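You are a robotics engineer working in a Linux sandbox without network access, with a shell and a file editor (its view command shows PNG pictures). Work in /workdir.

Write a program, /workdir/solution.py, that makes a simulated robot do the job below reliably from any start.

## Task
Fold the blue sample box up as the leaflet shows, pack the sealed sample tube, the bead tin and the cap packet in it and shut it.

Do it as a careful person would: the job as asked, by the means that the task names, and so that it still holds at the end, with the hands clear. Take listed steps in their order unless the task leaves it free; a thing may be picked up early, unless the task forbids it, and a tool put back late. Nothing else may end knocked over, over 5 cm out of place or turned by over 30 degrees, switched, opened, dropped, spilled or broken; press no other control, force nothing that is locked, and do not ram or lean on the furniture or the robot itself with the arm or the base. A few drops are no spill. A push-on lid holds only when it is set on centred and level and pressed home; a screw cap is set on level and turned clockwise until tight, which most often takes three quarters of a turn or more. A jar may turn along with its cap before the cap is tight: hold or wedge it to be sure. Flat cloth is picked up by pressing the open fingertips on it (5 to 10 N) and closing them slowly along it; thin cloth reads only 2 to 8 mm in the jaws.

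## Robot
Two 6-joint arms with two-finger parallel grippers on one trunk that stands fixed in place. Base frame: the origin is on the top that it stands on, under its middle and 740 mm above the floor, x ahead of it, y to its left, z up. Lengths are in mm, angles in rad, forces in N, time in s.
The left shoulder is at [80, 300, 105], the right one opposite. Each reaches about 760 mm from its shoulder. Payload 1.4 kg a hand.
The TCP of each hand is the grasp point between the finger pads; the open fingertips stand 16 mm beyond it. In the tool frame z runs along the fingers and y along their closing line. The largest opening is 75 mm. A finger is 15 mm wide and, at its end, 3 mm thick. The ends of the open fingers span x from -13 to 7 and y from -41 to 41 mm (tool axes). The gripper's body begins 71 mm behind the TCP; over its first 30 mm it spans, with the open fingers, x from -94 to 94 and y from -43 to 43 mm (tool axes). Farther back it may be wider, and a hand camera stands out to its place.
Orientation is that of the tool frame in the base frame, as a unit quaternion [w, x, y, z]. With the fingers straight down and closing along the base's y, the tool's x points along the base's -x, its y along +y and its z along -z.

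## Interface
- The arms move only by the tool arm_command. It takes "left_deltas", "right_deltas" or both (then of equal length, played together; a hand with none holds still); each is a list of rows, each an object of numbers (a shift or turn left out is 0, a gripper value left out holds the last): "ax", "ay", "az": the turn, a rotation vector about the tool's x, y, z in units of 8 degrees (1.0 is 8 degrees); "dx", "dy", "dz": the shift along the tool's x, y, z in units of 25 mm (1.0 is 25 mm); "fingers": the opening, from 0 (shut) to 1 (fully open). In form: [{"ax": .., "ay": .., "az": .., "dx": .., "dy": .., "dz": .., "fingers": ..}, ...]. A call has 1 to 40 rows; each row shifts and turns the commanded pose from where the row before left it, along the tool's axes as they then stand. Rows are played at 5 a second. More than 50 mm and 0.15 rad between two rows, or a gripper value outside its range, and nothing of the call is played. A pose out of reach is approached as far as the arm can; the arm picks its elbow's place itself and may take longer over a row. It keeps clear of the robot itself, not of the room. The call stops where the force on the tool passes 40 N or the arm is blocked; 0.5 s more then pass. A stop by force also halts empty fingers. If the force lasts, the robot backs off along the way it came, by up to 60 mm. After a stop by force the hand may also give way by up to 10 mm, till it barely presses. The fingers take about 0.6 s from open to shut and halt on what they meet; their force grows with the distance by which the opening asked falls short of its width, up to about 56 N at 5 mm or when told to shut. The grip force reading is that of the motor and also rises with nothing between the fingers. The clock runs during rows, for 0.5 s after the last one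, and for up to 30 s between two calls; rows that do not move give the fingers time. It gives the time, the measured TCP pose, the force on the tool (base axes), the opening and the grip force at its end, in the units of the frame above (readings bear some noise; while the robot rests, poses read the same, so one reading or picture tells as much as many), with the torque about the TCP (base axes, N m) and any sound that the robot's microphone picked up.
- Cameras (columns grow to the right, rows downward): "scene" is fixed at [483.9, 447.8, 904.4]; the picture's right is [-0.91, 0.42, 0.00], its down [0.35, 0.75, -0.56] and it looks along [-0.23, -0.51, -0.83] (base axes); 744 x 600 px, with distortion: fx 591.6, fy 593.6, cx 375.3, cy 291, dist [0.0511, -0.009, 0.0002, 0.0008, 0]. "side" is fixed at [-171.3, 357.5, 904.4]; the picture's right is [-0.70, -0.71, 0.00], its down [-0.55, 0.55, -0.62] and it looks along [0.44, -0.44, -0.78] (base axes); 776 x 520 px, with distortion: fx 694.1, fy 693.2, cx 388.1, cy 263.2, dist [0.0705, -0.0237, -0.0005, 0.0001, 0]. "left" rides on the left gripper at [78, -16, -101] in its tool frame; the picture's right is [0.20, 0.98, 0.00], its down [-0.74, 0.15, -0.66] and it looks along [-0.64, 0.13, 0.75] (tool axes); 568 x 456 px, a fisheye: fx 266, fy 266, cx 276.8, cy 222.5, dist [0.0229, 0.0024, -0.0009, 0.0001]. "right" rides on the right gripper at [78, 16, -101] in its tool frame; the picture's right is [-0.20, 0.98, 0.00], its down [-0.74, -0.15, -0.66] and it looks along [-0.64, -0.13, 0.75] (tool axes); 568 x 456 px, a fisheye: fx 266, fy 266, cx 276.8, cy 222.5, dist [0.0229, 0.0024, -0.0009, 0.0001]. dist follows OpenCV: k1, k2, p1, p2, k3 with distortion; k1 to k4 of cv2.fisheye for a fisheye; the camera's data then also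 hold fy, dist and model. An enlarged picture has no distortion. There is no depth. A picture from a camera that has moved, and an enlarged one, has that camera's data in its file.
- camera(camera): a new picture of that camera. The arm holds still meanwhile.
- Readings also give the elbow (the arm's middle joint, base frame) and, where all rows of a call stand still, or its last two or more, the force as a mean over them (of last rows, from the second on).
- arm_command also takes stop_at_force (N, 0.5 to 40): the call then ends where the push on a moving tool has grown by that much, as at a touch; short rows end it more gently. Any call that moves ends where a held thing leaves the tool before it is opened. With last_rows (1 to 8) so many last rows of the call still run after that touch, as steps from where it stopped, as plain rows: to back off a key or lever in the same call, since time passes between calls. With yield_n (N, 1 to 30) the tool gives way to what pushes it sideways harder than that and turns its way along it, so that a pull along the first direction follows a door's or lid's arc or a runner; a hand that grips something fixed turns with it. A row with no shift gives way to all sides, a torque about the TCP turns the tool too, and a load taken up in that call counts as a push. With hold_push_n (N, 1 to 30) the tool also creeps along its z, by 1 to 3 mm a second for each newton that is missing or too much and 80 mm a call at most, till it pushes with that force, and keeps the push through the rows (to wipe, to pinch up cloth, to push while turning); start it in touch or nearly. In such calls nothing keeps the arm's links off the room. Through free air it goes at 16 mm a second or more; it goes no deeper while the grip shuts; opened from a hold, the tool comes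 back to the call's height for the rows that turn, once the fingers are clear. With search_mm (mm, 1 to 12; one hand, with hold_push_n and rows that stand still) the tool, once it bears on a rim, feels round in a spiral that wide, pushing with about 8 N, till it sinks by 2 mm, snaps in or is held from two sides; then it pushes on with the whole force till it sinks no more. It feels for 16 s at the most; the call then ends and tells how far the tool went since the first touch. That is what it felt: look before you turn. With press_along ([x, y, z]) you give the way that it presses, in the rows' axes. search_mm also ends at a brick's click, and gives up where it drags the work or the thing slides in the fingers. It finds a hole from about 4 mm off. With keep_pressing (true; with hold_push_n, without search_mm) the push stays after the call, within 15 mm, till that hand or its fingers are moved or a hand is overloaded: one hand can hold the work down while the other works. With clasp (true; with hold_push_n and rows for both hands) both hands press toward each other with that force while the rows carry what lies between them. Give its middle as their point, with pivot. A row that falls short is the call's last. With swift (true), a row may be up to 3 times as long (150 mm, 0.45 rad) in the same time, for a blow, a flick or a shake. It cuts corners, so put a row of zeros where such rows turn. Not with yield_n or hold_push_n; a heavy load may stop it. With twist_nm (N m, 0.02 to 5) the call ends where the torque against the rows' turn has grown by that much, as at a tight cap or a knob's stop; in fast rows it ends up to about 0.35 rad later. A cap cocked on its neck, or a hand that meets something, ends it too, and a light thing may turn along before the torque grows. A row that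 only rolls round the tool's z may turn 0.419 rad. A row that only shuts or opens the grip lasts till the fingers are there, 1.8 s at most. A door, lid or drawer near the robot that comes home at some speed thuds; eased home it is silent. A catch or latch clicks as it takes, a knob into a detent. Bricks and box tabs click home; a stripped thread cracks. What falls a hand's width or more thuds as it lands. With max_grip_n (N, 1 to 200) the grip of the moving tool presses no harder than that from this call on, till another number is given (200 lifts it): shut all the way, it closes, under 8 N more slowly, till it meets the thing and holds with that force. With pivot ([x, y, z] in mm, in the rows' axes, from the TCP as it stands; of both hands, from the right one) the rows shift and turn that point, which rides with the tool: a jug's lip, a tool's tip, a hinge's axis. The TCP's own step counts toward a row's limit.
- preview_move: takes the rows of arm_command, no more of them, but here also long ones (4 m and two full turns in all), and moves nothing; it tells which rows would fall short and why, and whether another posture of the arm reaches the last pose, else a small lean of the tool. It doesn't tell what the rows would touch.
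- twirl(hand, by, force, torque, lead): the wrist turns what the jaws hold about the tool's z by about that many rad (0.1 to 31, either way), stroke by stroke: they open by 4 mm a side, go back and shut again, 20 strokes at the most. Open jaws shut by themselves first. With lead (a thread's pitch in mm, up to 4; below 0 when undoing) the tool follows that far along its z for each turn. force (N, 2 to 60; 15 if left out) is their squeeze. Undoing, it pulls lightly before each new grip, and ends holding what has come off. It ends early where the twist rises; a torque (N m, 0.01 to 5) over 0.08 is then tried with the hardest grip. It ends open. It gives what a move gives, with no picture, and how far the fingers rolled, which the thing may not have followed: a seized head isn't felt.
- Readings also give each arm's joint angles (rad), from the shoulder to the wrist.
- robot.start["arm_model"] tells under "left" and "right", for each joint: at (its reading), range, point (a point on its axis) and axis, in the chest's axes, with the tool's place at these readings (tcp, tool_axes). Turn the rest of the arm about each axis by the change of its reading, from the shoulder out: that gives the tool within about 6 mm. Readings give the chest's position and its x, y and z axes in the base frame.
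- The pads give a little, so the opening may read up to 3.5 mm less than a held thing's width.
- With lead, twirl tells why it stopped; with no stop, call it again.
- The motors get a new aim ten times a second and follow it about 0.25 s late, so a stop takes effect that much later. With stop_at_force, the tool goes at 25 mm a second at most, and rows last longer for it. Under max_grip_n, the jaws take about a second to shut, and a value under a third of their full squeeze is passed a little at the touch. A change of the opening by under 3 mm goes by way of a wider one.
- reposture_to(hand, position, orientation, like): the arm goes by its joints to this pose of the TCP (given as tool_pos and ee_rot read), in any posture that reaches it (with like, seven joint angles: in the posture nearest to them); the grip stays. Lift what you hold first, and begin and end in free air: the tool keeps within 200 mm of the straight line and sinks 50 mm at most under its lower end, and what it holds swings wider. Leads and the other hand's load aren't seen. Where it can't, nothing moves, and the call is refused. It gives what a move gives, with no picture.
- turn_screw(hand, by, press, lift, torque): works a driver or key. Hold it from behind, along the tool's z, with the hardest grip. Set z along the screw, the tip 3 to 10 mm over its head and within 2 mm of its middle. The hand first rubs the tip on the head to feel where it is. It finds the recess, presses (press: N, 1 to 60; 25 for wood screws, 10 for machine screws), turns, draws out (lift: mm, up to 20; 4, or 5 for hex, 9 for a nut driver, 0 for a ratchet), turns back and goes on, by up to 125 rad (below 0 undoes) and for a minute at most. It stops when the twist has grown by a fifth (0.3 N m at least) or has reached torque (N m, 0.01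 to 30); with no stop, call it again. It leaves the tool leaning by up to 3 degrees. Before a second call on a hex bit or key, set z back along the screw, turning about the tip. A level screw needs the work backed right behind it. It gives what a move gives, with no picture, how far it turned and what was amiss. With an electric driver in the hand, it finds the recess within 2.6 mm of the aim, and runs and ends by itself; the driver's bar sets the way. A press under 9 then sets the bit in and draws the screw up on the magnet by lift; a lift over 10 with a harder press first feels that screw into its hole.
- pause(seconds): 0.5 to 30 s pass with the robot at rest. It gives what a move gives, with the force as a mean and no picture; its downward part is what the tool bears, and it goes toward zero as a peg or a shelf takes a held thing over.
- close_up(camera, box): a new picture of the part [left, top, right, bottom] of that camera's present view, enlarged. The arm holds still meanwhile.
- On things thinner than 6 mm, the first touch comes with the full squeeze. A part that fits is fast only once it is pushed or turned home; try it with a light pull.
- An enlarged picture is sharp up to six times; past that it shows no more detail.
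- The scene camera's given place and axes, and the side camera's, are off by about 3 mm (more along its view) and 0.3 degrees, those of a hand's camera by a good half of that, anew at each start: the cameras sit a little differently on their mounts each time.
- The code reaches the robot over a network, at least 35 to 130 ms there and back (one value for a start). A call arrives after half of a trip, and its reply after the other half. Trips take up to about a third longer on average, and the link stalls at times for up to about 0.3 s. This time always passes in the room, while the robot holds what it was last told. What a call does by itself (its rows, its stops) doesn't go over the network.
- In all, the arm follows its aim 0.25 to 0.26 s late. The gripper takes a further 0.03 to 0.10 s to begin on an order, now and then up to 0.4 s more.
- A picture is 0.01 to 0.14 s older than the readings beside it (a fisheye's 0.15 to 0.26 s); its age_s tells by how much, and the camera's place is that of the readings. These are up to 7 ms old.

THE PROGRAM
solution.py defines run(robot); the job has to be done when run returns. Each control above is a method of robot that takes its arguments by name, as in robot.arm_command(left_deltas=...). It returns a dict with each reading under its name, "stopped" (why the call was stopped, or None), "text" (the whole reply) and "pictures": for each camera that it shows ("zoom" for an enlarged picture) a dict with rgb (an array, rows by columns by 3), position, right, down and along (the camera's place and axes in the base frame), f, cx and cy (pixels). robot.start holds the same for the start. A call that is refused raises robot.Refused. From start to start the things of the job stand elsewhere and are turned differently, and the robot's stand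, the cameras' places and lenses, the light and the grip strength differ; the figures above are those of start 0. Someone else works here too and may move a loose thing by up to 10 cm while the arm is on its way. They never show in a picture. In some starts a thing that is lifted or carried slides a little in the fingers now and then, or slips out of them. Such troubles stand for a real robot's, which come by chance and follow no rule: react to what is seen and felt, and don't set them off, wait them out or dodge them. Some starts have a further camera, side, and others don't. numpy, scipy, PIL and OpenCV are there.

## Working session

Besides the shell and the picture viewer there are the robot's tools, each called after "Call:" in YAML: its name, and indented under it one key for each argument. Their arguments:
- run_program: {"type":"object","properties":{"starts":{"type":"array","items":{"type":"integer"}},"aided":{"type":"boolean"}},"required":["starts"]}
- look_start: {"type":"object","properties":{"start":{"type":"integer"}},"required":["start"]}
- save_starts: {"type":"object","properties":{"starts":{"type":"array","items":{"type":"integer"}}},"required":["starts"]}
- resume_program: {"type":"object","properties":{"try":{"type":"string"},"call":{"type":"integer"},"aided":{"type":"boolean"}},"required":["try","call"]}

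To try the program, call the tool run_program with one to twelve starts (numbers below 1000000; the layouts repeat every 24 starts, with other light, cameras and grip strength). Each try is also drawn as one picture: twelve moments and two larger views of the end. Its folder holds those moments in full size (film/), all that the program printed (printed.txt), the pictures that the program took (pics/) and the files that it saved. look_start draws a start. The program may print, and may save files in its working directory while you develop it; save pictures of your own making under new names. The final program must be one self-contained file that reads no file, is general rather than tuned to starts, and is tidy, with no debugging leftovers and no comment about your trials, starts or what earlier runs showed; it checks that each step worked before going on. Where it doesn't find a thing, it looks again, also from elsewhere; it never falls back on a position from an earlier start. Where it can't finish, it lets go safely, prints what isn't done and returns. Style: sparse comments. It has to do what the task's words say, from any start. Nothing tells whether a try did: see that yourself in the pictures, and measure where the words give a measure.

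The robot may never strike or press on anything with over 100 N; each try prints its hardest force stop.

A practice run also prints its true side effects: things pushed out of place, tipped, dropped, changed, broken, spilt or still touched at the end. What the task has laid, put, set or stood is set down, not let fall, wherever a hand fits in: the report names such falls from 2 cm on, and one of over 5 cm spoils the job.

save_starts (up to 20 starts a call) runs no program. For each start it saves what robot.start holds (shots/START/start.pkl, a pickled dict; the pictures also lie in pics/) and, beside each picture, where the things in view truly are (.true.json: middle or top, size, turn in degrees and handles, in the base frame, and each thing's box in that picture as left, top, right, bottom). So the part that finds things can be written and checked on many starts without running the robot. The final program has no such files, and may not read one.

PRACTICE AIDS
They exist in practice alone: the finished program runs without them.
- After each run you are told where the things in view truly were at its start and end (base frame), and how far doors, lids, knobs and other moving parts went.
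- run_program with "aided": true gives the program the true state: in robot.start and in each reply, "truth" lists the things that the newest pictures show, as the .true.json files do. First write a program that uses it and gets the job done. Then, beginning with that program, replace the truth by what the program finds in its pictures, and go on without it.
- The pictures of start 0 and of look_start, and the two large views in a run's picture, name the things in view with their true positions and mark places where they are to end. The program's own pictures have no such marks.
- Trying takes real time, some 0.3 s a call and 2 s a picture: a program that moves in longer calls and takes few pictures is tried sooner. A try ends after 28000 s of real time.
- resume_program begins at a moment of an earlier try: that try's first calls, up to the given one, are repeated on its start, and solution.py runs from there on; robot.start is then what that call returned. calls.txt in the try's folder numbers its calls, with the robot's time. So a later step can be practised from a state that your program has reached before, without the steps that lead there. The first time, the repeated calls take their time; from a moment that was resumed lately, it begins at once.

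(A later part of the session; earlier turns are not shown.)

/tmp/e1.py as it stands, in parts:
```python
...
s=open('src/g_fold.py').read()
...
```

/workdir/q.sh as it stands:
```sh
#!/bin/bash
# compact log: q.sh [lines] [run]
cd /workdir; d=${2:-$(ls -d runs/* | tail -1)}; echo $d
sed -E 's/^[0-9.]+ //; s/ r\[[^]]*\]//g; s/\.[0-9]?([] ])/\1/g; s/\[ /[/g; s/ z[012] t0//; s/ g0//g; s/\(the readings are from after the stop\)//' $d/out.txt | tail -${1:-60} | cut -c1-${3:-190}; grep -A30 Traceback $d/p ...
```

```bash
cd /workdir && cat > s.sh <<'E'
#!/bin/bash
# summary of a batch: s.sh RUN [width]
cd /workdir
for d in runs/$1_*; do echo "## $d"; grep -E "TROUBLE|SAVED|END|!!|stopped|out of reach" $d/out.txt | sed -E 's/ r\[[^]]*\]//g; s/\.[0-9]?([] ])/\1/g; s/\[ +/[/g; s/ z[012] t0//; s/ g0//g; s/^SAVED ([a-z_]+) call ([0-9]+).*/\1:\2/' | cut -c1-${2:-200} | awk '/^[a-z_]+:[0-9]+$/{printf "%s ",$0; n=1; next}{if(n)print ""; n=0; print}END{if(n)print ""}'; grep -A40 Traceback $d/printed.txt | tail -3 | cut -c1-200; done; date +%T
E
chmod +x s.sh; ./s.sh 068
```

```text
## runs/068_start1
survey:23 
   seen le,sc 0.00 bare 0.06 [296 196   0]  !hind+ 0(-7) !!place [320.0, 199]
raise_sides:97 turn_ears:141 curl_front:178 roll_front:190 raise_wings:257 
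531 #262 stroke:1472 |l [0 243 0] d[0 0 0] F[2 -1 6] o71 box 306 163 -4  ['stopped in row 1 (left hand): the force on the tool passed its limit at 40 N (the readings are from after the stop); the comm
TROUBLE raise_flap stopped in row 1 (left hand): the force on the tool passed its limit at 40 N (the readings are from after the stop); the commanded pose is now the mea
   seen le,sc 0.00 bare 0.07 [302 163  -4 ]  !!place [301.0, 134]
raise_flap:292 raise_back:313 pack:363 shut:379 
END box 316 151 7 back=87 hind+=89 hind-=89 lid=95 
## runs/068_start14
   seen sc 0.89 bare 0.01 [203 -174   -2]  !!place [201.0, -184]
survey:23 
94 #55 stroke:1478 |r [54 0 6] d[0 0 0] F[1 4 29] o31 box 196 -185 -3 side+=120  ["right hand out of reach, approached as far as the arm can: row 13 (row 13: the arm would meet the robot's body; short
TROUBLE raise_sides a pose was out of reach
95 #56 withdraw:1303 |r [60 1 11] d[0 0 0] F[2 1 31] o50 side+=96  ["right hand out of reach, approached as far as the arm can: row 1 (row 1: the arm would meet the robot's body; short by 6 mm and 0 r
96 #57 withdraw:1303 |r [76 1 26 ] d[0 0 0] F[2 0 6] o67 box 197 -186 -3 side+=61  ["right hand out of reach, approached as far as the arm can: row 1 (row 1: the arm would meet the robot's body; short
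   seen ri,sc 0.00 bare 0.03 [267 -162  175]  !hind+ 0(-6) !!place [250.0, -162]
raise_sides:116 turn_ears:159 
357 #184 curl_front:1545 |l [-20 -147 17] d[0 0 0] F[0 0 2] o44 box 301 -86 180  ['stopped in row 3 (left hand): the force on the tool passed its limit at 40 N (the readings are from after the stop); 
TROUBLE curl_front stopped in row 3 (left hand): the force on the tool passed its limit at 40 N (the readings are from after the stop); the commanded pose is now the mea
curl_front:209 roll_front:221 
456 #233 stroke:1472 |r [-79 184 -0] d[0 0 0] F[0 -2 5] o68 box 306 -86 180  ['stopped in row 2 (right hand): the force on the tool passed its limit at 40 N (the readings are from after the stop); the
TROUBLE raise_wings stopped in row 2 (right hand): the force on the tool passed its limit at 40 N (the readings are from after the stop); the commanded pose is now the me
TROUBLE raise_wings the panel wing+ does not stay up
TROUBLE raise_wings the panel wing+ does not stay up
## runs/068_start9
   seen sc 0.90 bare 0.02 [265 -177 -176]  !!place [269.0, -196]
   seen si 0.94 bare 0.02 [269 -182 -176]  !!place [269.0, -196]
   seen le 0.99 bare 0.01 [270 -184 -176]  !!place [269.0, -196]
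   seen le 0.90 bare 0.01 [269 -185 -176]  !!place [269.0, -196]
   seen le 0.97 bare 0.01 [269 -185 -176]  !!place [269.0, -196]
   seen le 0.98 bare 0.01 [269 -185 -176]  !!place [269.0, -196]
   seen ri 0.98 bare 0.00 [267 -186 -176]  !!place [269.0, -196]
survey:23 
   seen ri 0.87 bare 0.00 [266 -187 -176]  !!place [270.0, -196]
raise_sides:75 
   seen ri 0.53 bare 0.01 [319 -138 -179]  !fore+ 0(-6) !hind+ 0(-6) !!place [324.0, -146]
turn_ears:118 
260 #136 curl_front:1545 |l [10 -146 18 ] d[0 0 0] F[-1 1 0] o45 box 324 -142 -180  ['stopped in row 3 (left hand): the force on the tool passed its limit at 40 N (the readings are from after the stop
TROUBLE curl_front stopped in row 3 (left hand): the force on the tool passed its limit at 40 N (the readings are from after the stop); the commanded pose is now the mea
301 #154 curl_front:1545 |l [7 -123 17 ] d[0 0 0] F[0 0 1] o44 box 322 -141 180 inner=9 rim=12 front=3  ['stopped in row 5 (left hand): the force on the tool passed its limit at 40 N (the readings are
TROUBLE curl_front stopped in row 5 (left hand): the force on the tool passed its limit at 40 N (the readings are from after the stop); the commanded pose is now the mea
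curl_front:181 roll_front:196 
TROUBLE raise_wings the panel wing+ does not stay up
536 #267 stroke:1478 |r [65 184 1] d[0 0 0] F[-1 2 10] o58 box 315 -137 -179  ['stopped in row 2 (right hand): the force on the tool passed its limit at 40 N (the readings are from after the stop); th
TROUBLE raise_wings stopped in row 2 (right hand): the force on the tool passed its limit at 40 N (the readings are from after the stop); the commanded pose is now the me
raise_wings:307 
   seen ri,sc 0.00 bare 0.06 [290 -127 -181]  !!place [297.0, -106]
raise_flap:325 
   seen ri 0.43 bare 0.14 [279 -107 -180]  !!place [296.0, -106]
   seen ri 0.86 bare 0.03 [292 -100 -183 ]  !back 33(38) !lid 29(24) !!place [298.0, -109]
raise_back:357 
TROUBLE pack the sample tube does not stay in the box
TROUBLE pack the sample tube does not stay in the box
TROUBLE pack the sample tube does not stay in the box
21:56:56
```

```bash
cd /workdir && ./q.sh 1000 runs/068_start9 190 | sed -n '/===== pack/,$p' | head -16; echo; ./q.sh 1000 runs/068_start9 150 | sed -n '/===== curl_front/,/SAVED/p' | grep -v "hold_down\|let_go\|park" | head -48
```

```text
===== pack
station [('back', 1, 0), ('front', 1, 0)] 1.1s [296 -105  -182] margin 0.14 crowd 0
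#358 park:1206 |r [-25 318 160] d[-0 -0 0] F[-2 2 0] o74  
#359 overlook:1251 |l [57 -299 125] d[-1 2 0] F[1 0 -2] o74  
   find cap packet 0.87 [255  147   8 ] 144 true [([258.0, 139.0, 18], -33.0)]
   find bead tin 1.04 [189  196   8 ] 0 true [([191.0, 189.0, 18], -37.0)]
   find sample tube 0.68 [279  248   8 ] 322 true [([282.0, 241.0, 21], -37.0)]
#361 transfer:1695 |l [33 -351 63] d[-1 0 0] F[1 -1 0] o74  
   find sample tube 0.53 [278  246   8 ] 322 true [([282.0, 241.0, 21], -37.0)]
#363 overlook:1251 |l [29 -348 124] d[-1 1 -0] F[1 0 0] o74  
   find sample tube 0.67 [278  247   8 ] 322 true [([282.0, 241.0, 21], -37.0)]
#365 transfer:1695 |l [34 -350 63] d[-1 0 1] F[-1 1 0] o74  
   find sample tube 0.53 [277  247   8 ] 324 true [([282.0, 241.0, 21], -37.0)]
#367 overlook:1251 |l [31 -348 125] d[-0 0 0] F[1 0 -1] o74  
   find sample tube 0.67 [278  248   8 ] 322 true [([282.0, 241.0, 21], -37.0)]
#369 transfer:1695 |l [34 -351 62] d[-1 1 0] F[0 0 0] o74  

===== curl_front
station ['rim', 15, -1] 0.1s [319 -140  -180] margin 0.28 crowd 5
#120 raise_panel:1451 |r [18 -127 55] d[3 0 0] F[0 0 0] o74  
   seen ri 0.71 bare 0.03 [322 -139 -180 ] 
#122 stroke:1465 |r [18 -127 12] d[3 -0 -0] F[2 1 0] o74  
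#123 stroke:1466 |r [18 -127 -2] d[3 0 -4] F[-1 2 26] o74  
#124 stroke:1472 |r [21 -118 8] d[6 0 -7] F[-1 -1 27] o64 g7 box 324 -144 180 inner=20 rim=24  
#125 wait  
#126 stroke:1481 |r [17 -126 55] d[2 0 0] F[2 2 0] o74 inner=6 rim=8  
   seen ri,sc 0.74 bare 0.04 [321 -137 -180 ]  !inner 0(6)
   scan rim -6..48 -> 14 true 8
   seen ri,sc 0.79 bare 0.04 [322 -137 -180 ]  !rim 13(8) !inner 0(6)
station [('front', 1, 0)] 0.1s [322 -137 -180 ] margin 0.54 crowd 5
   seen ri 0.60 bare 0.01 [322 -136 -180] 
#133 curl_front:1541 |l [10 -156 63] d[1 -0 1] F[0 0 1] o45  
   seen le 0.75 bare 0.03 [323 -138 -180 ]  !rim 13(8) !inner 0(6)
#135 curl_front:1544 |l [10 -155 19 ] d[1 0 1] F[0 0 1] o45  
#136 curl_front:1545 |l [10 -146 18 ] d[0 0 0] F[-1 1 0] o45 box 324 -142 -180  ['stopped in row 3 (left hand): the force on the tool passed its limit
TROUBLE curl_front stopped in row 3 (left hand): the force on the tool passed its limit at 40 N ; the commanded pose is now the mea
#137 withdraw:1303 |l [11 -147 73] d[0 0 0] F[1 0 -1] o65  
#138 withdraw:1303 |r [10 22 68] d[0 0 0] F[0 0 -1] o50 box 322 -143 180 side+=69 side-=76  
#141 overlook:1251 |r [60 1 124] d[0 1 -0] F[-1 0 -2] o74  
   seen ri,sc,si 0.60 bare 0.02 [319 -137 -180 ]  !inner 0(6) !side+ 81(69) !side- 81(76)
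   scan front 0..60 -> 0 true 0 rim 0..94 -> 13 true 8
   seen ri,sc,si 0.68 bare 0.02 [319 -137 -180]  !rim 13(8) !inner 0(6) !side+ 81(69) !side- 81(76)
station [('front', 1, 0)] 0.1s [319 -137 -180] margin 0.54 crowd 5
   seen ri 0.42 bare 0.01 [317 -137 -180]  !side+ 81(69) !side- 81(76)
   seen ri 0.42 bare 0.01 [316 -136 -180]  !side+ 81(69) !side- 81(76)
   seen ri,sc,si 0.59 bare 0.01 [319 -137 -180]  !side+ 81(69) !side- 81(76)
#151 curl_front:1541 |l [9 -153 65] d[0 2 3] F[0 1 0] o45 box 322 -142 180  
   seen le 0.67 bare 0.02 [320 -138 -180 ]  !rim 14(8) !inner 0(6) !side+ 81(70) !side- 81(76)
#153 curl_front:1544 |l [8 -154 21] d[-0 1 3] F[0 0 1] o45  
#154 curl_front:1545 |l [7 -123 17 ] d[0 0 0] F[0 0 1] o44 box 322 -141 180 inner=9 rim=12 front=3  ['stopped in row 5 (left hand): the force on the t
TROUBLE curl_front stopped in row 5 (left hand): the force on the tool passed its limit at 40 N ; the commanded pose is now the mea
#155 withdraw:1303 |l [7 -124 72] d[0 0 0] F[0 0 0] o64 inner=7 rim=9 front=-0  
#156 withdraw:1303 |r [7 28 70] d[0 0 0] F[0 -1 -1] o50 box 320 -141 179 hind+=92  
#159 overlook:1251 |r [60 -1 122] d[0 -1 -2] F[1 0 -1] o74  
   seen ri,sc,si 0.60 bare 0.02 [317 -136 -180]  !inner 0(7) !side+ 81(69) !side- 81(76)
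   scan front 0..60 -> 0 true 0 rim 0..94 -> 16 true 9
   seen ri,sc,si 0.67 bare 0.02 [318 -136  -180]  !rim 16(9) !inner 0(7) !side+ 81(69) !side- 81(76)
station [('front', 1, 0)] 0.1s [318 -136  -180] margin 0.54 crowd 4
   seen ri 0.43 bare 0.01 [316 -135 -181 ]  !side+ 81(69) !side- 81(76)
   seen ri 0.43 bare 0.01 [316 -135 -181 ]  !side+ 81(69) !side- 81(76)
   seen ri,sc,si 0.59 bare 0.01 [318 -136 -180]  !side+ 81(69) !side- 81(76)
#169 curl_front:1541 |l [10 -153 65] d[1 1 3 ] F[2 -1 0] o44  
   seen le 0.67 bare 0.02 [318 -137 -180]  !rim 17(9) !inner 0(7) !side+ 81(69) !side- 81(76)
#171 curl_front:1544 |l [10 -153 19] d[1 1 1] F[2 -1 1] o44  
#172 curl_front:1545 |l [10 -25 63] d[1 3 3] F[-1 -2 12] o44 inner=18 rim=48 front=99 fore+=132 fore-=130 side+=73 side-=72  
```

```bash
cd /workdir && ./q.sh 1000 runs/068_start14 150 | sed -n '/===== raise_wings/,$p' | grep -v "seen\|park" | head -75
```

```text
===== raise_wings
station ['wing-', 0, 1] 0.1s [300 -85 179] margin 0.41 crowd 2
#223 raise_panel:1451 |r [-81 186 56] d[-1 0 1] F[-1 0 0] o74  
#225 stroke:1465 |r [-81 187 13] d[-1 1 1 ] F[1 0 0] o74  
#226 stroke:1466 |r [-81 185 -2] d[-1 -0 -3] F[4 -2 21] o74  
#227 stroke:1472 |r [-41 187 -4] d[23 1 -22] F[0 -2 19] o0 g7 box 306 -85 180 wing-=4  
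#228 stroke:1481 |r [-79 185 55] d[-0 -0 0] F[1 1 0] o74 box 304 -85 180  
   scan wing- -6..48 -> 6 true 4
#231 stroke:1465 |r [-78 186 13] d[0 0 1] F[1 0 0] o74  
#232 stroke:1466 |r [-79 184 -2] d[0 -1 -3] F[1 -2 20] o74  
#233 stroke:1472 |r [-79 184 -0] d[0 0 0] F[0 -2 5] o68 box 306 -86 180  ['stopped in row 2 (right hand): the force on the tool passed its limit at 40
TROUBLE raise_wings stopped in row 2 (right hand): the force on the tool passed its limit at 40 N ; the commanded pose is now the me
#234 withdraw:1303 |l [2 -509 180] d[0 0 0] F[1 0 -1] o74  
#235 withdraw:1303 |r [-81 187 71] d[0 0 0] F[-2 -1 -1] o74 box 305 -86 180  
#237 overlook:1251 |r [50 28 126 ] d[-0 -2 1 ] F[0 0 0] o74  
   scan wing- -1..48 -> 5 true nan
station ['wing-', 0, 1] 0.1s [304 -85 179] margin 0.40 crowd 2
#241 raise_panel:1451 |r [-78 182 56] d[1 -3 1] F[0 0 0] o74  
#243 stroke:1465 |r [-79 182 15] d[0 -3 3] F[-1 0 1] o74  
#244 stroke:1466 |r [-77 180 -2 ] d[2 -5 -3] F[3 -3 20] o74  
#245 stroke:1472 |r [-62 179 6] d[1 -6 -10] F[-4 0 20] o46 g6 box 306 -85 179 wing-=66  
#246 wait box 292 -81 177 wing-=45  
#247 stroke:1481 |r [-77 182 57 ] d[2 -3 2 ] F[2 0 -1] o74 box 287 -81 176 wing-=31  
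   scan wing- -2..48 -> 33 true 31
#250 stroke:1465 |r [-75 183 14] d[1 -2 2] F[-1 -1 0] o74  
#251 stroke:1466 |r [-77 180 -2] d[0 -5 -3] F[0 -2 15] o74  
#252 stroke:1472 |r [-56 181 -2] d[12 -4 -8] F[-2 -2 27] o35 g12 box 289 -81 176 wing-=94  
#253 wait  
#254 stroke:1481 |r [-75 184 56] d[2 -1 1] F[1 1 0] o74 box 288 -81 176 wing-=52  
   scan wing- 26..89 -> 54 true 52
#257 stroke:1465 |r [-76 183 14] d[1 -2 2 ] F[1 0 0] o74  
#258 stroke:1466 |r [-76 179 -2] d[0 -6 -3] F[2 -2 13] o74  
#259 stroke:1478 |r [-43 180 -3] d[6 -5 -10] F[-3 -2 34] o19 box 289 -82 176 wing-=151  
#260 wait  
#261 stroke:1481 |r [-74 182 56] d[3 -3 1] F[1 0 0] o75 box 284 -81 175 wing-=87  
   scan wing- 47..89 -> 89 true 87
#264 carry:1418 |r [-80 5 64] d[1 -2 2] F[-1 -1 0] o48  
#268 carry:1420 |r [-78 6 23] d[3 -2 1] F[0 1 0] o2 g59 box 283 -81 175 z2 t1  
#269 carry:1424 |r [-112 53 68] d[1 -3 0] F[1 0 -1] o48 box 311 -137 180  
station ['wing+', 0, 1] 29.7s [310 -137   179] margin 0.11 crowd 0
#273 raise_panel:1451 |r [82 183 57] d[2 -2 2] F[0 0 1] o73  
#275 stroke:1465 |r [82 182 12] d[3 -3 0] F[-1 -1 1] o73  
#276 stroke:1466 |r [94 183 -2] d[14 -2 -4 ] F[2 3 20] o73  
#277 stroke:1472 |r [58 190 -0] d[-6 4 -17] F[3 0 8] o0 g38 box 308 -141 179  
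#278 stroke:1481 |r [84 182 54] d[4 -3 -0] F[0 -1 0] o74 box 313 -138 180  
   scan wing+ -6..48 -> 8 true 1
#281 stroke:1465 |r [83 183 14 ] d[3 -2 1] F[0 0 0] o74  
#282 stroke:1466 |r [95 183 -2] d[16 -2 -3] F[1 2 18] o74  
#283 stroke:1472 |r [60 190 -0] d[-4 4 -16] F[5 -1 9] o0 box 309 -143 179 wing+=2  
#284 stroke:1481 |r [83 182 56] d[4 -3 1] F[-1 0 0] o74 box 315 -138 -180  
   scan wing+ 1..48 -> 4 true 1
#287 stroke:1465 |r [83 183 15 ] d[3 -2 2] F[0 0 0] o74  
#288 stroke:1466 |r [93 183 -2] d[13 -2 -4] F[0 1 16] o74  
#289 stroke:1472 |r [57 187 -0] d[-6 1 -18] F[4 -3 10] o0 g2 box 311 -141 179 wing+=4  
#290 stroke:1481 |r [83 183 54] d[4 -2 -0] F[0 0 0] o75 box 317 -139 -179  
   scan wing+ -3..48 -> 7 true 4
#293 stroke:1465 |r [84 183 14] d[4 -3 1] F[0 -1 0] o75  
#294 stroke:1466 |r [96 183 -2] d[16 -3 -4 ] F[1 3 18] o74  
#295 stroke:1472 |r [60 187 -1 ] d[-3 1 -17] F[4 -2 9] o0 g21 box 313 -142 180  
#296 stroke:1481 |r [83 183 55] d[4 -2 0] F[0 0 0] o75 box 321 -140 -179  
   scan wing+ -0..48 -> 6 true 4
#299 stroke:1465 |r [80 183 15 ] d[1 -2 2] F[0 0 0] o75  
#300 stroke:1466 |r [94 183 -3] d[14 -2 -4] F[1 2 18] o75  
#301 stroke:1472 |r [59 188 -1] d[-4 2 -18] F[3 -1 10] o0 box 319 -144 -179  
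#302 stroke:1481 |r [82 182 55] d[2 -3 0] F[-1 0 0] o74 box 328 -141 -177  
   scan wing+ -1..48 -> 5 true 4
#305 stroke:1465 |r [81 181 13] d[2 -4 1 ] F[-1 1 0] o74  
#306 stroke:1466 |r [91 182 -2 ] d[11 -3 -3] F[1 3 20] o74  
#307 stroke:1472 |r [62 187 0] d[-2 1 -16] F[5 -2 7] o5 box 330 -144 -177 wing+=15  
#308 stroke:1481 |r [84 181 56] d[4 -4 1] F[-1 0 1] o74 box 336 -141 -175  
   scan wing+ -2..48 -> 17 true 15
#311 stroke:1465 |r [82 182 14] d[3 -4 2 ] F[0 0 2] o74  
#312 stroke:1466 |r [94 182 -2 ] d[15 -3 -3] F[1 4 20] o74  
#313 stroke:1472 |r [83 185 4] d[15 -0 -7] F[-1 -1 12] o27 box 337 -141 -175  
#314 wait box 336 -143 -175  
```

```bash
cd /workdir && wc -l src/*.py dev.py && cat src/a_kin.py src/b_box.py
```

```text
  211 src/a_kin.py
  165 src/b_box.py
  274 src/c_belief.py
  168 src/d_rig.py
   52 src/e_site.py
   92 src/e_things.py
  211 src/f_strokes.py
  436 src/g_fold.py
  165 src/h_pack.py
   15 src/z_run.py
  138 dev.py
 1927 total
"""Folds the blue sample box, packs the tube, the tin and the packet, and shuts it."""
import re
from contextlib import suppress
from itertools import product
from typing import NamedTuple

import cv2
import numpy as np
from scipy.ndimage import map_coordinates
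from scipy.spatial import ConvexHull
from scipy.spatial.transform import Rotation

X, Y, Z = np.eye(3)
DOWN = np.diag([-1.0, 1.0, -1.0])


class Trouble(Exception):
    """A step that could not be done."""


class Slip(Trouble):
    """What was carried has left the fingers."""


def vec(*v):
    return np.array(v, float)


def unit(v):
    return v / np.linalg.norm(v, axis=-1, keepdims=True)


def exp(w):
    return cv2.Rodrigues(np.asarray(w, float))[0]


def log(R):
    return Rotation.from_matrix(R).as_rotvec()


def turn(axis, degrees):
    return exp(axis * np.radians(degrees))


def from_quat(q):
    return Rotation.from_quat([q[1], q[2], q[3], q[0]]).as_matrix()


def wrap(degrees):
    return (degrees + 180) % 360 - 180


def sind(a):
    return np.sin(np.radians(a))


def cosd(a):
    return np.cos(np.radians(a))


# ---------------------------------------------------------------- the arms

SIGN = {"left": 1, "right": -1}
FOOT = {hand: vec(60, 300 * s, 105) for hand, s in SIGN.items()}
KEEP_OUT = [(vec(73, 0, -109), 93), (vec(-31, 0, -75), 131), (vec(-28, 0, -251), 91)]
UPPER, FORE, BEND, WRIST = 264.0, 252.23, 0.2402, 74.0
WRIST_TO_TIP = vec(44.0, 0, 182.3)
TIP = 16.0
JOINT_LOW = vec(-2.583, -1.536, 0.035, -1.536, -1.536, -2.059)
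JOINT_HIGH = vec(2.583, 2.059, 3.054, 1.536, 1.536, 2.059)
SAG = vec(0, 0.08, 0.05, 0.65, 0.5, 0)
GIVE = (1 / vec(220, 240, 240, 19, 16, 9) + np.radians(SAG)) / 1000
FULL = 75.0


class Pose(NamedTuple):
    """Place and axes of the fingertips, their opening, and the force and moment that they exert."""
    p: np.ndarray
    R: np.ndarray
    opening: float
    load: np.ndarray = np.zeros(6)

    def shifted(self, by):
        return self._replace(p=self.p + by)

    def opened(self, opening):
        return self._replace(opening=opening)

    def placed(self, R, t):
        return Pose(R @ self.p + t, R @ self.R, self.opening, np.r_[R @ self.load[:3], R @ self.load[3:]])

    def pushing(self, force, at=None):
        return self._replace(load=np.r_[force, np.cross((self.p if at is None else at) - self.p, force)])


def chain(hand, q):
    """Joint points, joint axes, and the place and axes of the fingertips."""
    yaw = exp(Z * q[0])
    pitch = q[1:4].sum()
    points = [FOOT[hand], FOOT[hand] + 20 * yaw[:, 0]]
    for length, a in ((UPPER, q[1]), (FORE, q[1] + q[2] - BEND), (WRIST, pitch)):
        points.append(points[-1] + length * (yaw @ vec(np.sin(a), 0, np.cos(a))))
    wrist = yaw @ exp(Y * pitch)
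    R = wrist @ exp(X * q[4]) @ exp(Z * q[5])
    axes = [Z, yaw[:, 1], yaw[:, 1], yaw[:, 1], wrist[:, 0], R[:, 2]]
    return np.array(points + points[-1:]), np.array(axes), points[-1] + R @ WRIST_TO_TIP, R


def joints_for(hand, p, R):
    """Joint angles for fingertip poses, and how far they are inside their limits."""
    w = p - R @ WRIST_TO_TIP - FOOT[hand]
    yaw = np.arctan2(w[..., 1], w[..., 0])
    c, s = np.cos(yaw)[..., None], np.sin(yaw)[..., None]
    ahead, across = c * R[..., 0, :] + s * R[..., 1, :], c * R[..., 1, :] - s * R[..., 0, :]
    pitch = np.arctan2(ahead[..., 2], R[..., 2, 2]) % (2 * np.pi)
    x, z = np.hypot(w[..., 0], w[..., 1]) - 20 - WRIST * np.sin(pitch), w[..., 2] - WRIST * np.cos(pitch)
    stretch = (x * x + z * z - UPPER ** 2 - FORE ** 2) / (2 * UPPER * FORE)
    elbow = np.arccos(np.clip(stretch, -1, 1))
    lift = np.arctan2(x, z) - np.arctan2(FORE * np.sin(elbow), UPPER + FORE * np.cos(elbow))
    q = np.stack([yaw, lift, elbow + BEND, pitch - lift - elbow - BEND,
                  -np.arcsin(np.clip(across[..., 2], -1, 1)), np.arctan2(across[..., 0], across[..., 1])], -1)
    return q, np.minimum(np.minimum(q - JOINT_LOW, JOINT_HIGH - q).min(-1), 2 * (1 - stretch))


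def ease(hand, p, R):
    """How comfortably fingertip poses are reached: inside the joints' limits, clear of the arm's foot and the mast."""
    q, margin = joints_for(hand, p, R)
    margin = np.minimum(margin, 1.35 + SIGN[hand] * q[..., 0])
    for middle, radius in KEEP_OUT:
        at = p + R @ middle
        x, y, z = np.moveaxis(at - FOOT[hand], -1, 0)
        nearest = np.minimum(np.sqrt(x * x + y * y + np.maximum(z, 0) ** 2) - 20, np.hypot(at[..., 0], at[..., 1]) - 25)
        margin = np.minimum(margin, (nearest - radius) / 200)
    return margin


def feasible(hand, pose):
    """The same place without a load, the axes turned as far as the joints' limits demand."""
    R = pose.R
    for _ in range(4):
        R = chain(hand, np.clip(joints_for(hand, pose.p, R)[0], JOINT_LOW + 0.08, JOINT_HIGH - 0.08))[3]
    return Pose(pose.p, R, pose.opening)


def leaning(hand, pose):
    """The pose to command so that the soft joints exert the pose's load."""
    if not pose.load.any():
        return pose
    q = joints_for(hand, pose.p, pose.R)[0]
    points, axes, tip, _ = chain(hand, q)
    torque = (axes * (np.cross(tip - points, pose.load[:3]) + pose.load[3:])).sum(1)
    return Pose(*chain(hand, q + torque * GIVE)[2:], pose.opening)


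def weight_torques(hand, q):
    points, axes, _, R = chain(hand, q)
    masses = ((1.47, points[1:3].mean(0), 2), (0.98, points[2:4].mean(0), 3),
              (0.87, points[4], 5), (0.6, points[4] + R @ vec(10, 0, 70), 6))
    torque = np.zeros(6)
    for kg, at, count in masses:
        d, a = at - points[:count], axes[:count]
        torque[:count] += 0.00981 * kg * (d[:, 0] * a[:, 1] - d[:, 1] * a[:, 0])
    return torque


class Solid:
    """A convex body, given by its corners."""

    def __init__(self, corners):
        hull = ConvexHull(corners)
        self.corners = np.asarray(corners, float)[hull.vertices]
        self.planes = np.unique(hull.equations.round(5), axis=0)

    def hides(self, eye, points, margin=0.0):
        a = self.planes[:, :3] @ eye + self.planes[:, 3] - margin
        b = points @ self.planes[:, :3].T + self.planes[:, 3] - margin
        t = a / np.where(np.abs(a - b) < 1e-9, 1e-9, a - b)
        enter = np.where((a > 0) & (b <= 0), t, 0).max(1)
        leave = np.where((a <= 0) & (b > 0), t, 1).min(1)
        return (enter < leave) & ~((a > 0) & (b > 0)).any(1)

    def distance(self, points):
        return (points @ self.planes[:, :3].T + self.planes[:, 3]).max(1)


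def block(x, y, z):
    return Solid([(a, b, c) for a in x for b in y for c in z])


def finger_slab(side, *levels):
    return Solid([(x, side * y, z) for z, back, thick in levels for x in (back, 6) for y in (0, thick)])


FINGER = {s: [finger_slab(s, (0, -5, 2), (-26, -30, 7.5)), finger_slab(s, (-26, -30, 7.5), (-50, -55, 19)),
              finger_slab(s, (-50, -55, 19), (-66, -94, 27), (-80, -94, 27))] for s in (1, -1)}
PALM = [block((-94, 6), (-47, 47), (-103, -80)), block((-94, -14), (-30, 30), (-210, -103))]
LENS = {h: block((62, 94), (-16 * s - 16, -16 * s + 16), (-133, -101)) for h, s in SIGN.items()}
UNDERSIDE = np.array([(x, y, max(x, -66)) for x in (0, -30, -60, -94) for y in (-40, 0, 40)] + [(78, 0, -101)], float)


def gripper_points(pose):
    """Points on the fingers, the palm and the camera."""
    points = [(x, s * (pose.opening / 2 + y), -h) for s in (1, -1) for h in range(0, 67, 6)
              for x in np.linspace(-5 - h, 6, 2 + h // 9) for y in (0, np.interp(h, (0, 26, 50, 66), (2, 7.5, 19, 27)))]
    points += [(x, y, -h) for x in (-94, -60, -25, 6) for y in (-47, 0, 47) for h in (80, 103)]
    return np.array(points + [(94, -32, -101), (94, 32, -101)]) @ pose.R.T + pose.p


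def gripper_parts(hand, p, R, opening):
    parts = [(solid, p + R[:, 1] * s * opening / 2, R) for s in (1, -1) for solid in FINGER[s]]
    return parts + [(solid, p, R) for solid in PALM + [LENS[hand]]]


# ---------------------------------------------------------------- the box
# Box frame: origin under the middle of the floor panel, y toward the lid. Panels are drawn flat.

CARD = 3.1


def mirrored(half):
    return half + [(-x, y) for x, y in half[::-1]]


def panel_table():
    table = {
        "floor": (None, None, None, mirrored([(81.5, 69), (81.5, -69)])),
        "front": ("floor", (0, -69), -X, mirrored([(81.5, -69), (82.3, -75), (82.3, -112.2)])),
        "rim": ("front", (0, -112.2), -X, mirrored([(78, -112.2), (78, -118.9)])),
        "inner": ("rim", (0, -118.9), -X, mirrored([(78, -118.9), (75, -159), (62, -159), (60, -162),
                                                     (29.5, -162), (27.5, -159)])),
        "back": ("floor", (0, 69), X, mirrored([(81, 112), (81, 69)])),
        "lid": ("back", (0, 112), X, mirrored([(77, 240), (77, 112)])),
        "flap": ("lid", (0, 240), X, mirrored([(60, 272.5), (71, 240)])),
    }
    for s, tag in ((1, "+"), (-1, "-")):
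        for name, parent, pivot, axis, outline in (
                ("side", "floor", (81.5, 0), -Y * s, [(81.5, 65.7), (123.8, 65.7), (123.8, -65.7), (81.5, -65.7)]),
                ("fore", "side" + tag, (0, -65.7), -X,
                 [(84, -65.7), (122, -65.7), (122, -101), (112, -121), (84, -121)]),
                ("hind", "side" + tag, (0, 65.7), X, [(84, 115.2), (112, 115.2), (122, 96), (122, 65.7), (84, 65.7)]),
                ("wing", "lid", (77, 0), -Y * s, [(77, 231.5), (111.3, 218), (111.3, 155), (103, 139.5),
                                                  (95, 127.5), (88, 120.5), (83, 118), (77, 117)])):
            table[name + tag] = (parent, (s * pivot[0], pivot[1]), axis, [(s * x, y) for x, y in outline[::s]])
    return table


PANELS = panel_table()
NAMES = list(PANELS)
HINGES = NAMES[1:]
SLABS = {n: Solid([(x, y, z) for x, y in PANELS[n][3] for z in (0, CARD)]) for n in NAMES}
OUTLINES = {n: np.vstack([np.linspace((*a, 0), (*b, 0), 4, endpoint=False) for a, b in zip(p[3], p[3][1:] + p[3][:1])])
            for n, p in PANELS.items()}
SLOTS = [[(x - 18, -64.7), (x + 18, -64.7), (x + 18, -60), (x - 18, -60)] for x in (-44.5, 44.5)]


def carried_by(name):
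    return [] if name == "floor" else carried_by(PANELS[name][0]) + [name]


CARRIES = np.array([[h in carried_by(n) for h in HINGES] for n in NAMES])


def moved_by(hinges):
    return CARRIES[:, [HINGES.index(name) for name in hinges]].any(1)


def cut_edges(step=3.5):
    """Points along the card's cut edges: panel number, flat place and outward direction."""
    found = []
    outlines = [(n, PANELS[n][3], 1) for n in NAMES] + [("floor", slot[::-1], -1) for slot in SLOTS]
    for name, outline, way in outlines:
        for a, b in zip(outline, outline[1:] + outline[:1]):
            a, b = vec(*a, CARD / 2), vec(*b, CARD / 2)
            length = np.linalg.norm(b - a)
            if length < 7:
                continue
            out = way * np.cross(Z, (b - a) / length)
            for t in np.linspace(2.5, length - 2.5, max(2, int(length / step))):
                p = a + (b - a) * t / length
                if all(SLABS[n].distance((p + 0.8 * out)[None])[0] > 0 for n in NAMES if n != name):
                    found.append((NAMES.index(name), p, out))
    return tuple(np.array(column) for column in zip(*found))


EDGE_PANEL, EDGE_POINT, EDGE_OUT = cut_edges()


def panel_frames(place, angles):
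    """For each panel the rotation and shift that take its flat drawing to the room."""
    frames = {"floor": (turn(Z, place[2]), vec(place[0], place[1], 0))}
    for name, angle in zip(HINGES, angles):
        parent, pivot, axis, _ = PANELS[name]
        R, t = frames[parent]
        pivot, F = vec(*pivot, CARD / 2), turn(axis, angle)
        frames[name] = R @ F, t + R @ (pivot - F @ pivot)
    return frames


def card_points(frames):
    R, t = (np.array(column)[EDGE_PANEL] for column in zip(*(frames[n] for n in NAMES)))
    return np.einsum("nij,nj->ni", R, EDGE_POINT) + t


# ---------------------------------------------------------------- cameras

def project(pic, eye, axes, points):
    x, y, z = np.moveaxis((points - eye) @ axes, -1, 0)
    if pic.get("model") == "fisheye":
        r = np.hypot(x, y) + 1e-9
        t = np.arctan2(r, z)
        d = t * (1 + sum(k * t ** (2 * i + 2) for i, k in enumerate(pic["dist"]))) / r
        u, v = d * x, d * y
    else:
        z = np.maximum(z, 1.0)
        u, v = x / z, y / z
        if pic.get("model") == "radial":
            k1, k2, p1, p2, k3 = pic["dist"]
            r2 = np.minimum(u * u + v * v, 1.5)
            g = 1 + k1 * r2 + k2 * r2 ** 2 + k3 * r2 ** 3
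            u, v = u * g + 2 * p1 * u * v + p2 * (r2 + 2 * u * u), v * g + p1 * (r2 + 2 * v * v) + 2 * p2 * u * v
    return np.stack([pic["f"] * u + pic["cx"], pic.get("fy", pic["f"]) * v + pic["cy"]], -1)


def given_pose(pic):
    U, _, V = np.linalg.svd(np.stack([pic["right"], pic["down"], pic["along"]], 1))
    return np.asarray(pic["position"], float), U @ V


def blueness(rgb):
    im = rgb.astype(np.float32)
    return im[..., 2] - im[..., 0]


def sample(image, uv, outside=np.nan):
    return map_coordinates(image, [uv[..., 1], uv[..., 0]], order=1, cval=outside)


def table_grid(x, y, z, step):
    gx, gy = np.meshgrid(np.arange(*x, step), np.arange(*y, step))
    return np.stack([gx, gy, np.full(gx.shape, float(z))], -1)


def seen_from_above(pic, eye, axes, grid):
    uv = project(pic, eye, axes, grid).astype(np.float32)
    return cv2.remap(pic["rgb"], uv[..., 0], uv[..., 1], cv2.INTER_LINEAR)


def card_and_wood(rgb):
    r, g, b = np.moveaxis(rgb.astype(np.float32), -1, 0)
    tint = (b - r) / (b + r + 20)
    return (tint > 0.14) & (b > 1.08 * g), (tint < -0.08) & (r > g)


def greenness(rgb):
    r, g, b = np.moveaxis(rgb.astype(np.float32), -1, 0)
    return (g > 1.12 * r + 3) & (g > 1.04 * b + 2)


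def find_box(views, folds, around, span, turns):
    """The place near a given one where the box's outline best covers what is blue, in views of (picture, eye, axes)."""
    step, half = 4.0, 80
    grid = table_grid(*[c + vec(-1, 1) * (span + half * step) for c in around[:2]], CARD, step)
    fields = [card - 1.5 * wood for card, wood in (card_and_wood(seen_from_above(*view, grid)) for view in views)]
    best = (-np.inf,)
    for yaw in turns:
        frames, total = panel_frames((*around[:2], yaw), folds), 0
        for (_, eye, _), field in zip(views, fields):
            shape = np.zeros((2 * half + 1, 2 * half + 1), np.float32)
            for name, (R, t) in frames.items():
                p = OUTLINES[name] @ R.T + t
                shadow = (eye + (p - eye) * (eye[2] - CARD) / np.maximum(eye[2] - p[:, 2:], 40))[:, :2]
                cv2.fillPoly(shape, [np.round(((shadow - around[:2]) / step + half) * 16).astype(np.int32)], 1, shift=4)
            total = total + cv2.matchTemplate(np.float32(field), shape / shape.sum(), cv2.TM_CCORR)
        _, score, _, at = cv2.minMaxLoc(total)
        best = max(best, (score, *grid[at[1] + half, at[0] + half, :2], yaw))
    return vec(*best[1:])
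```

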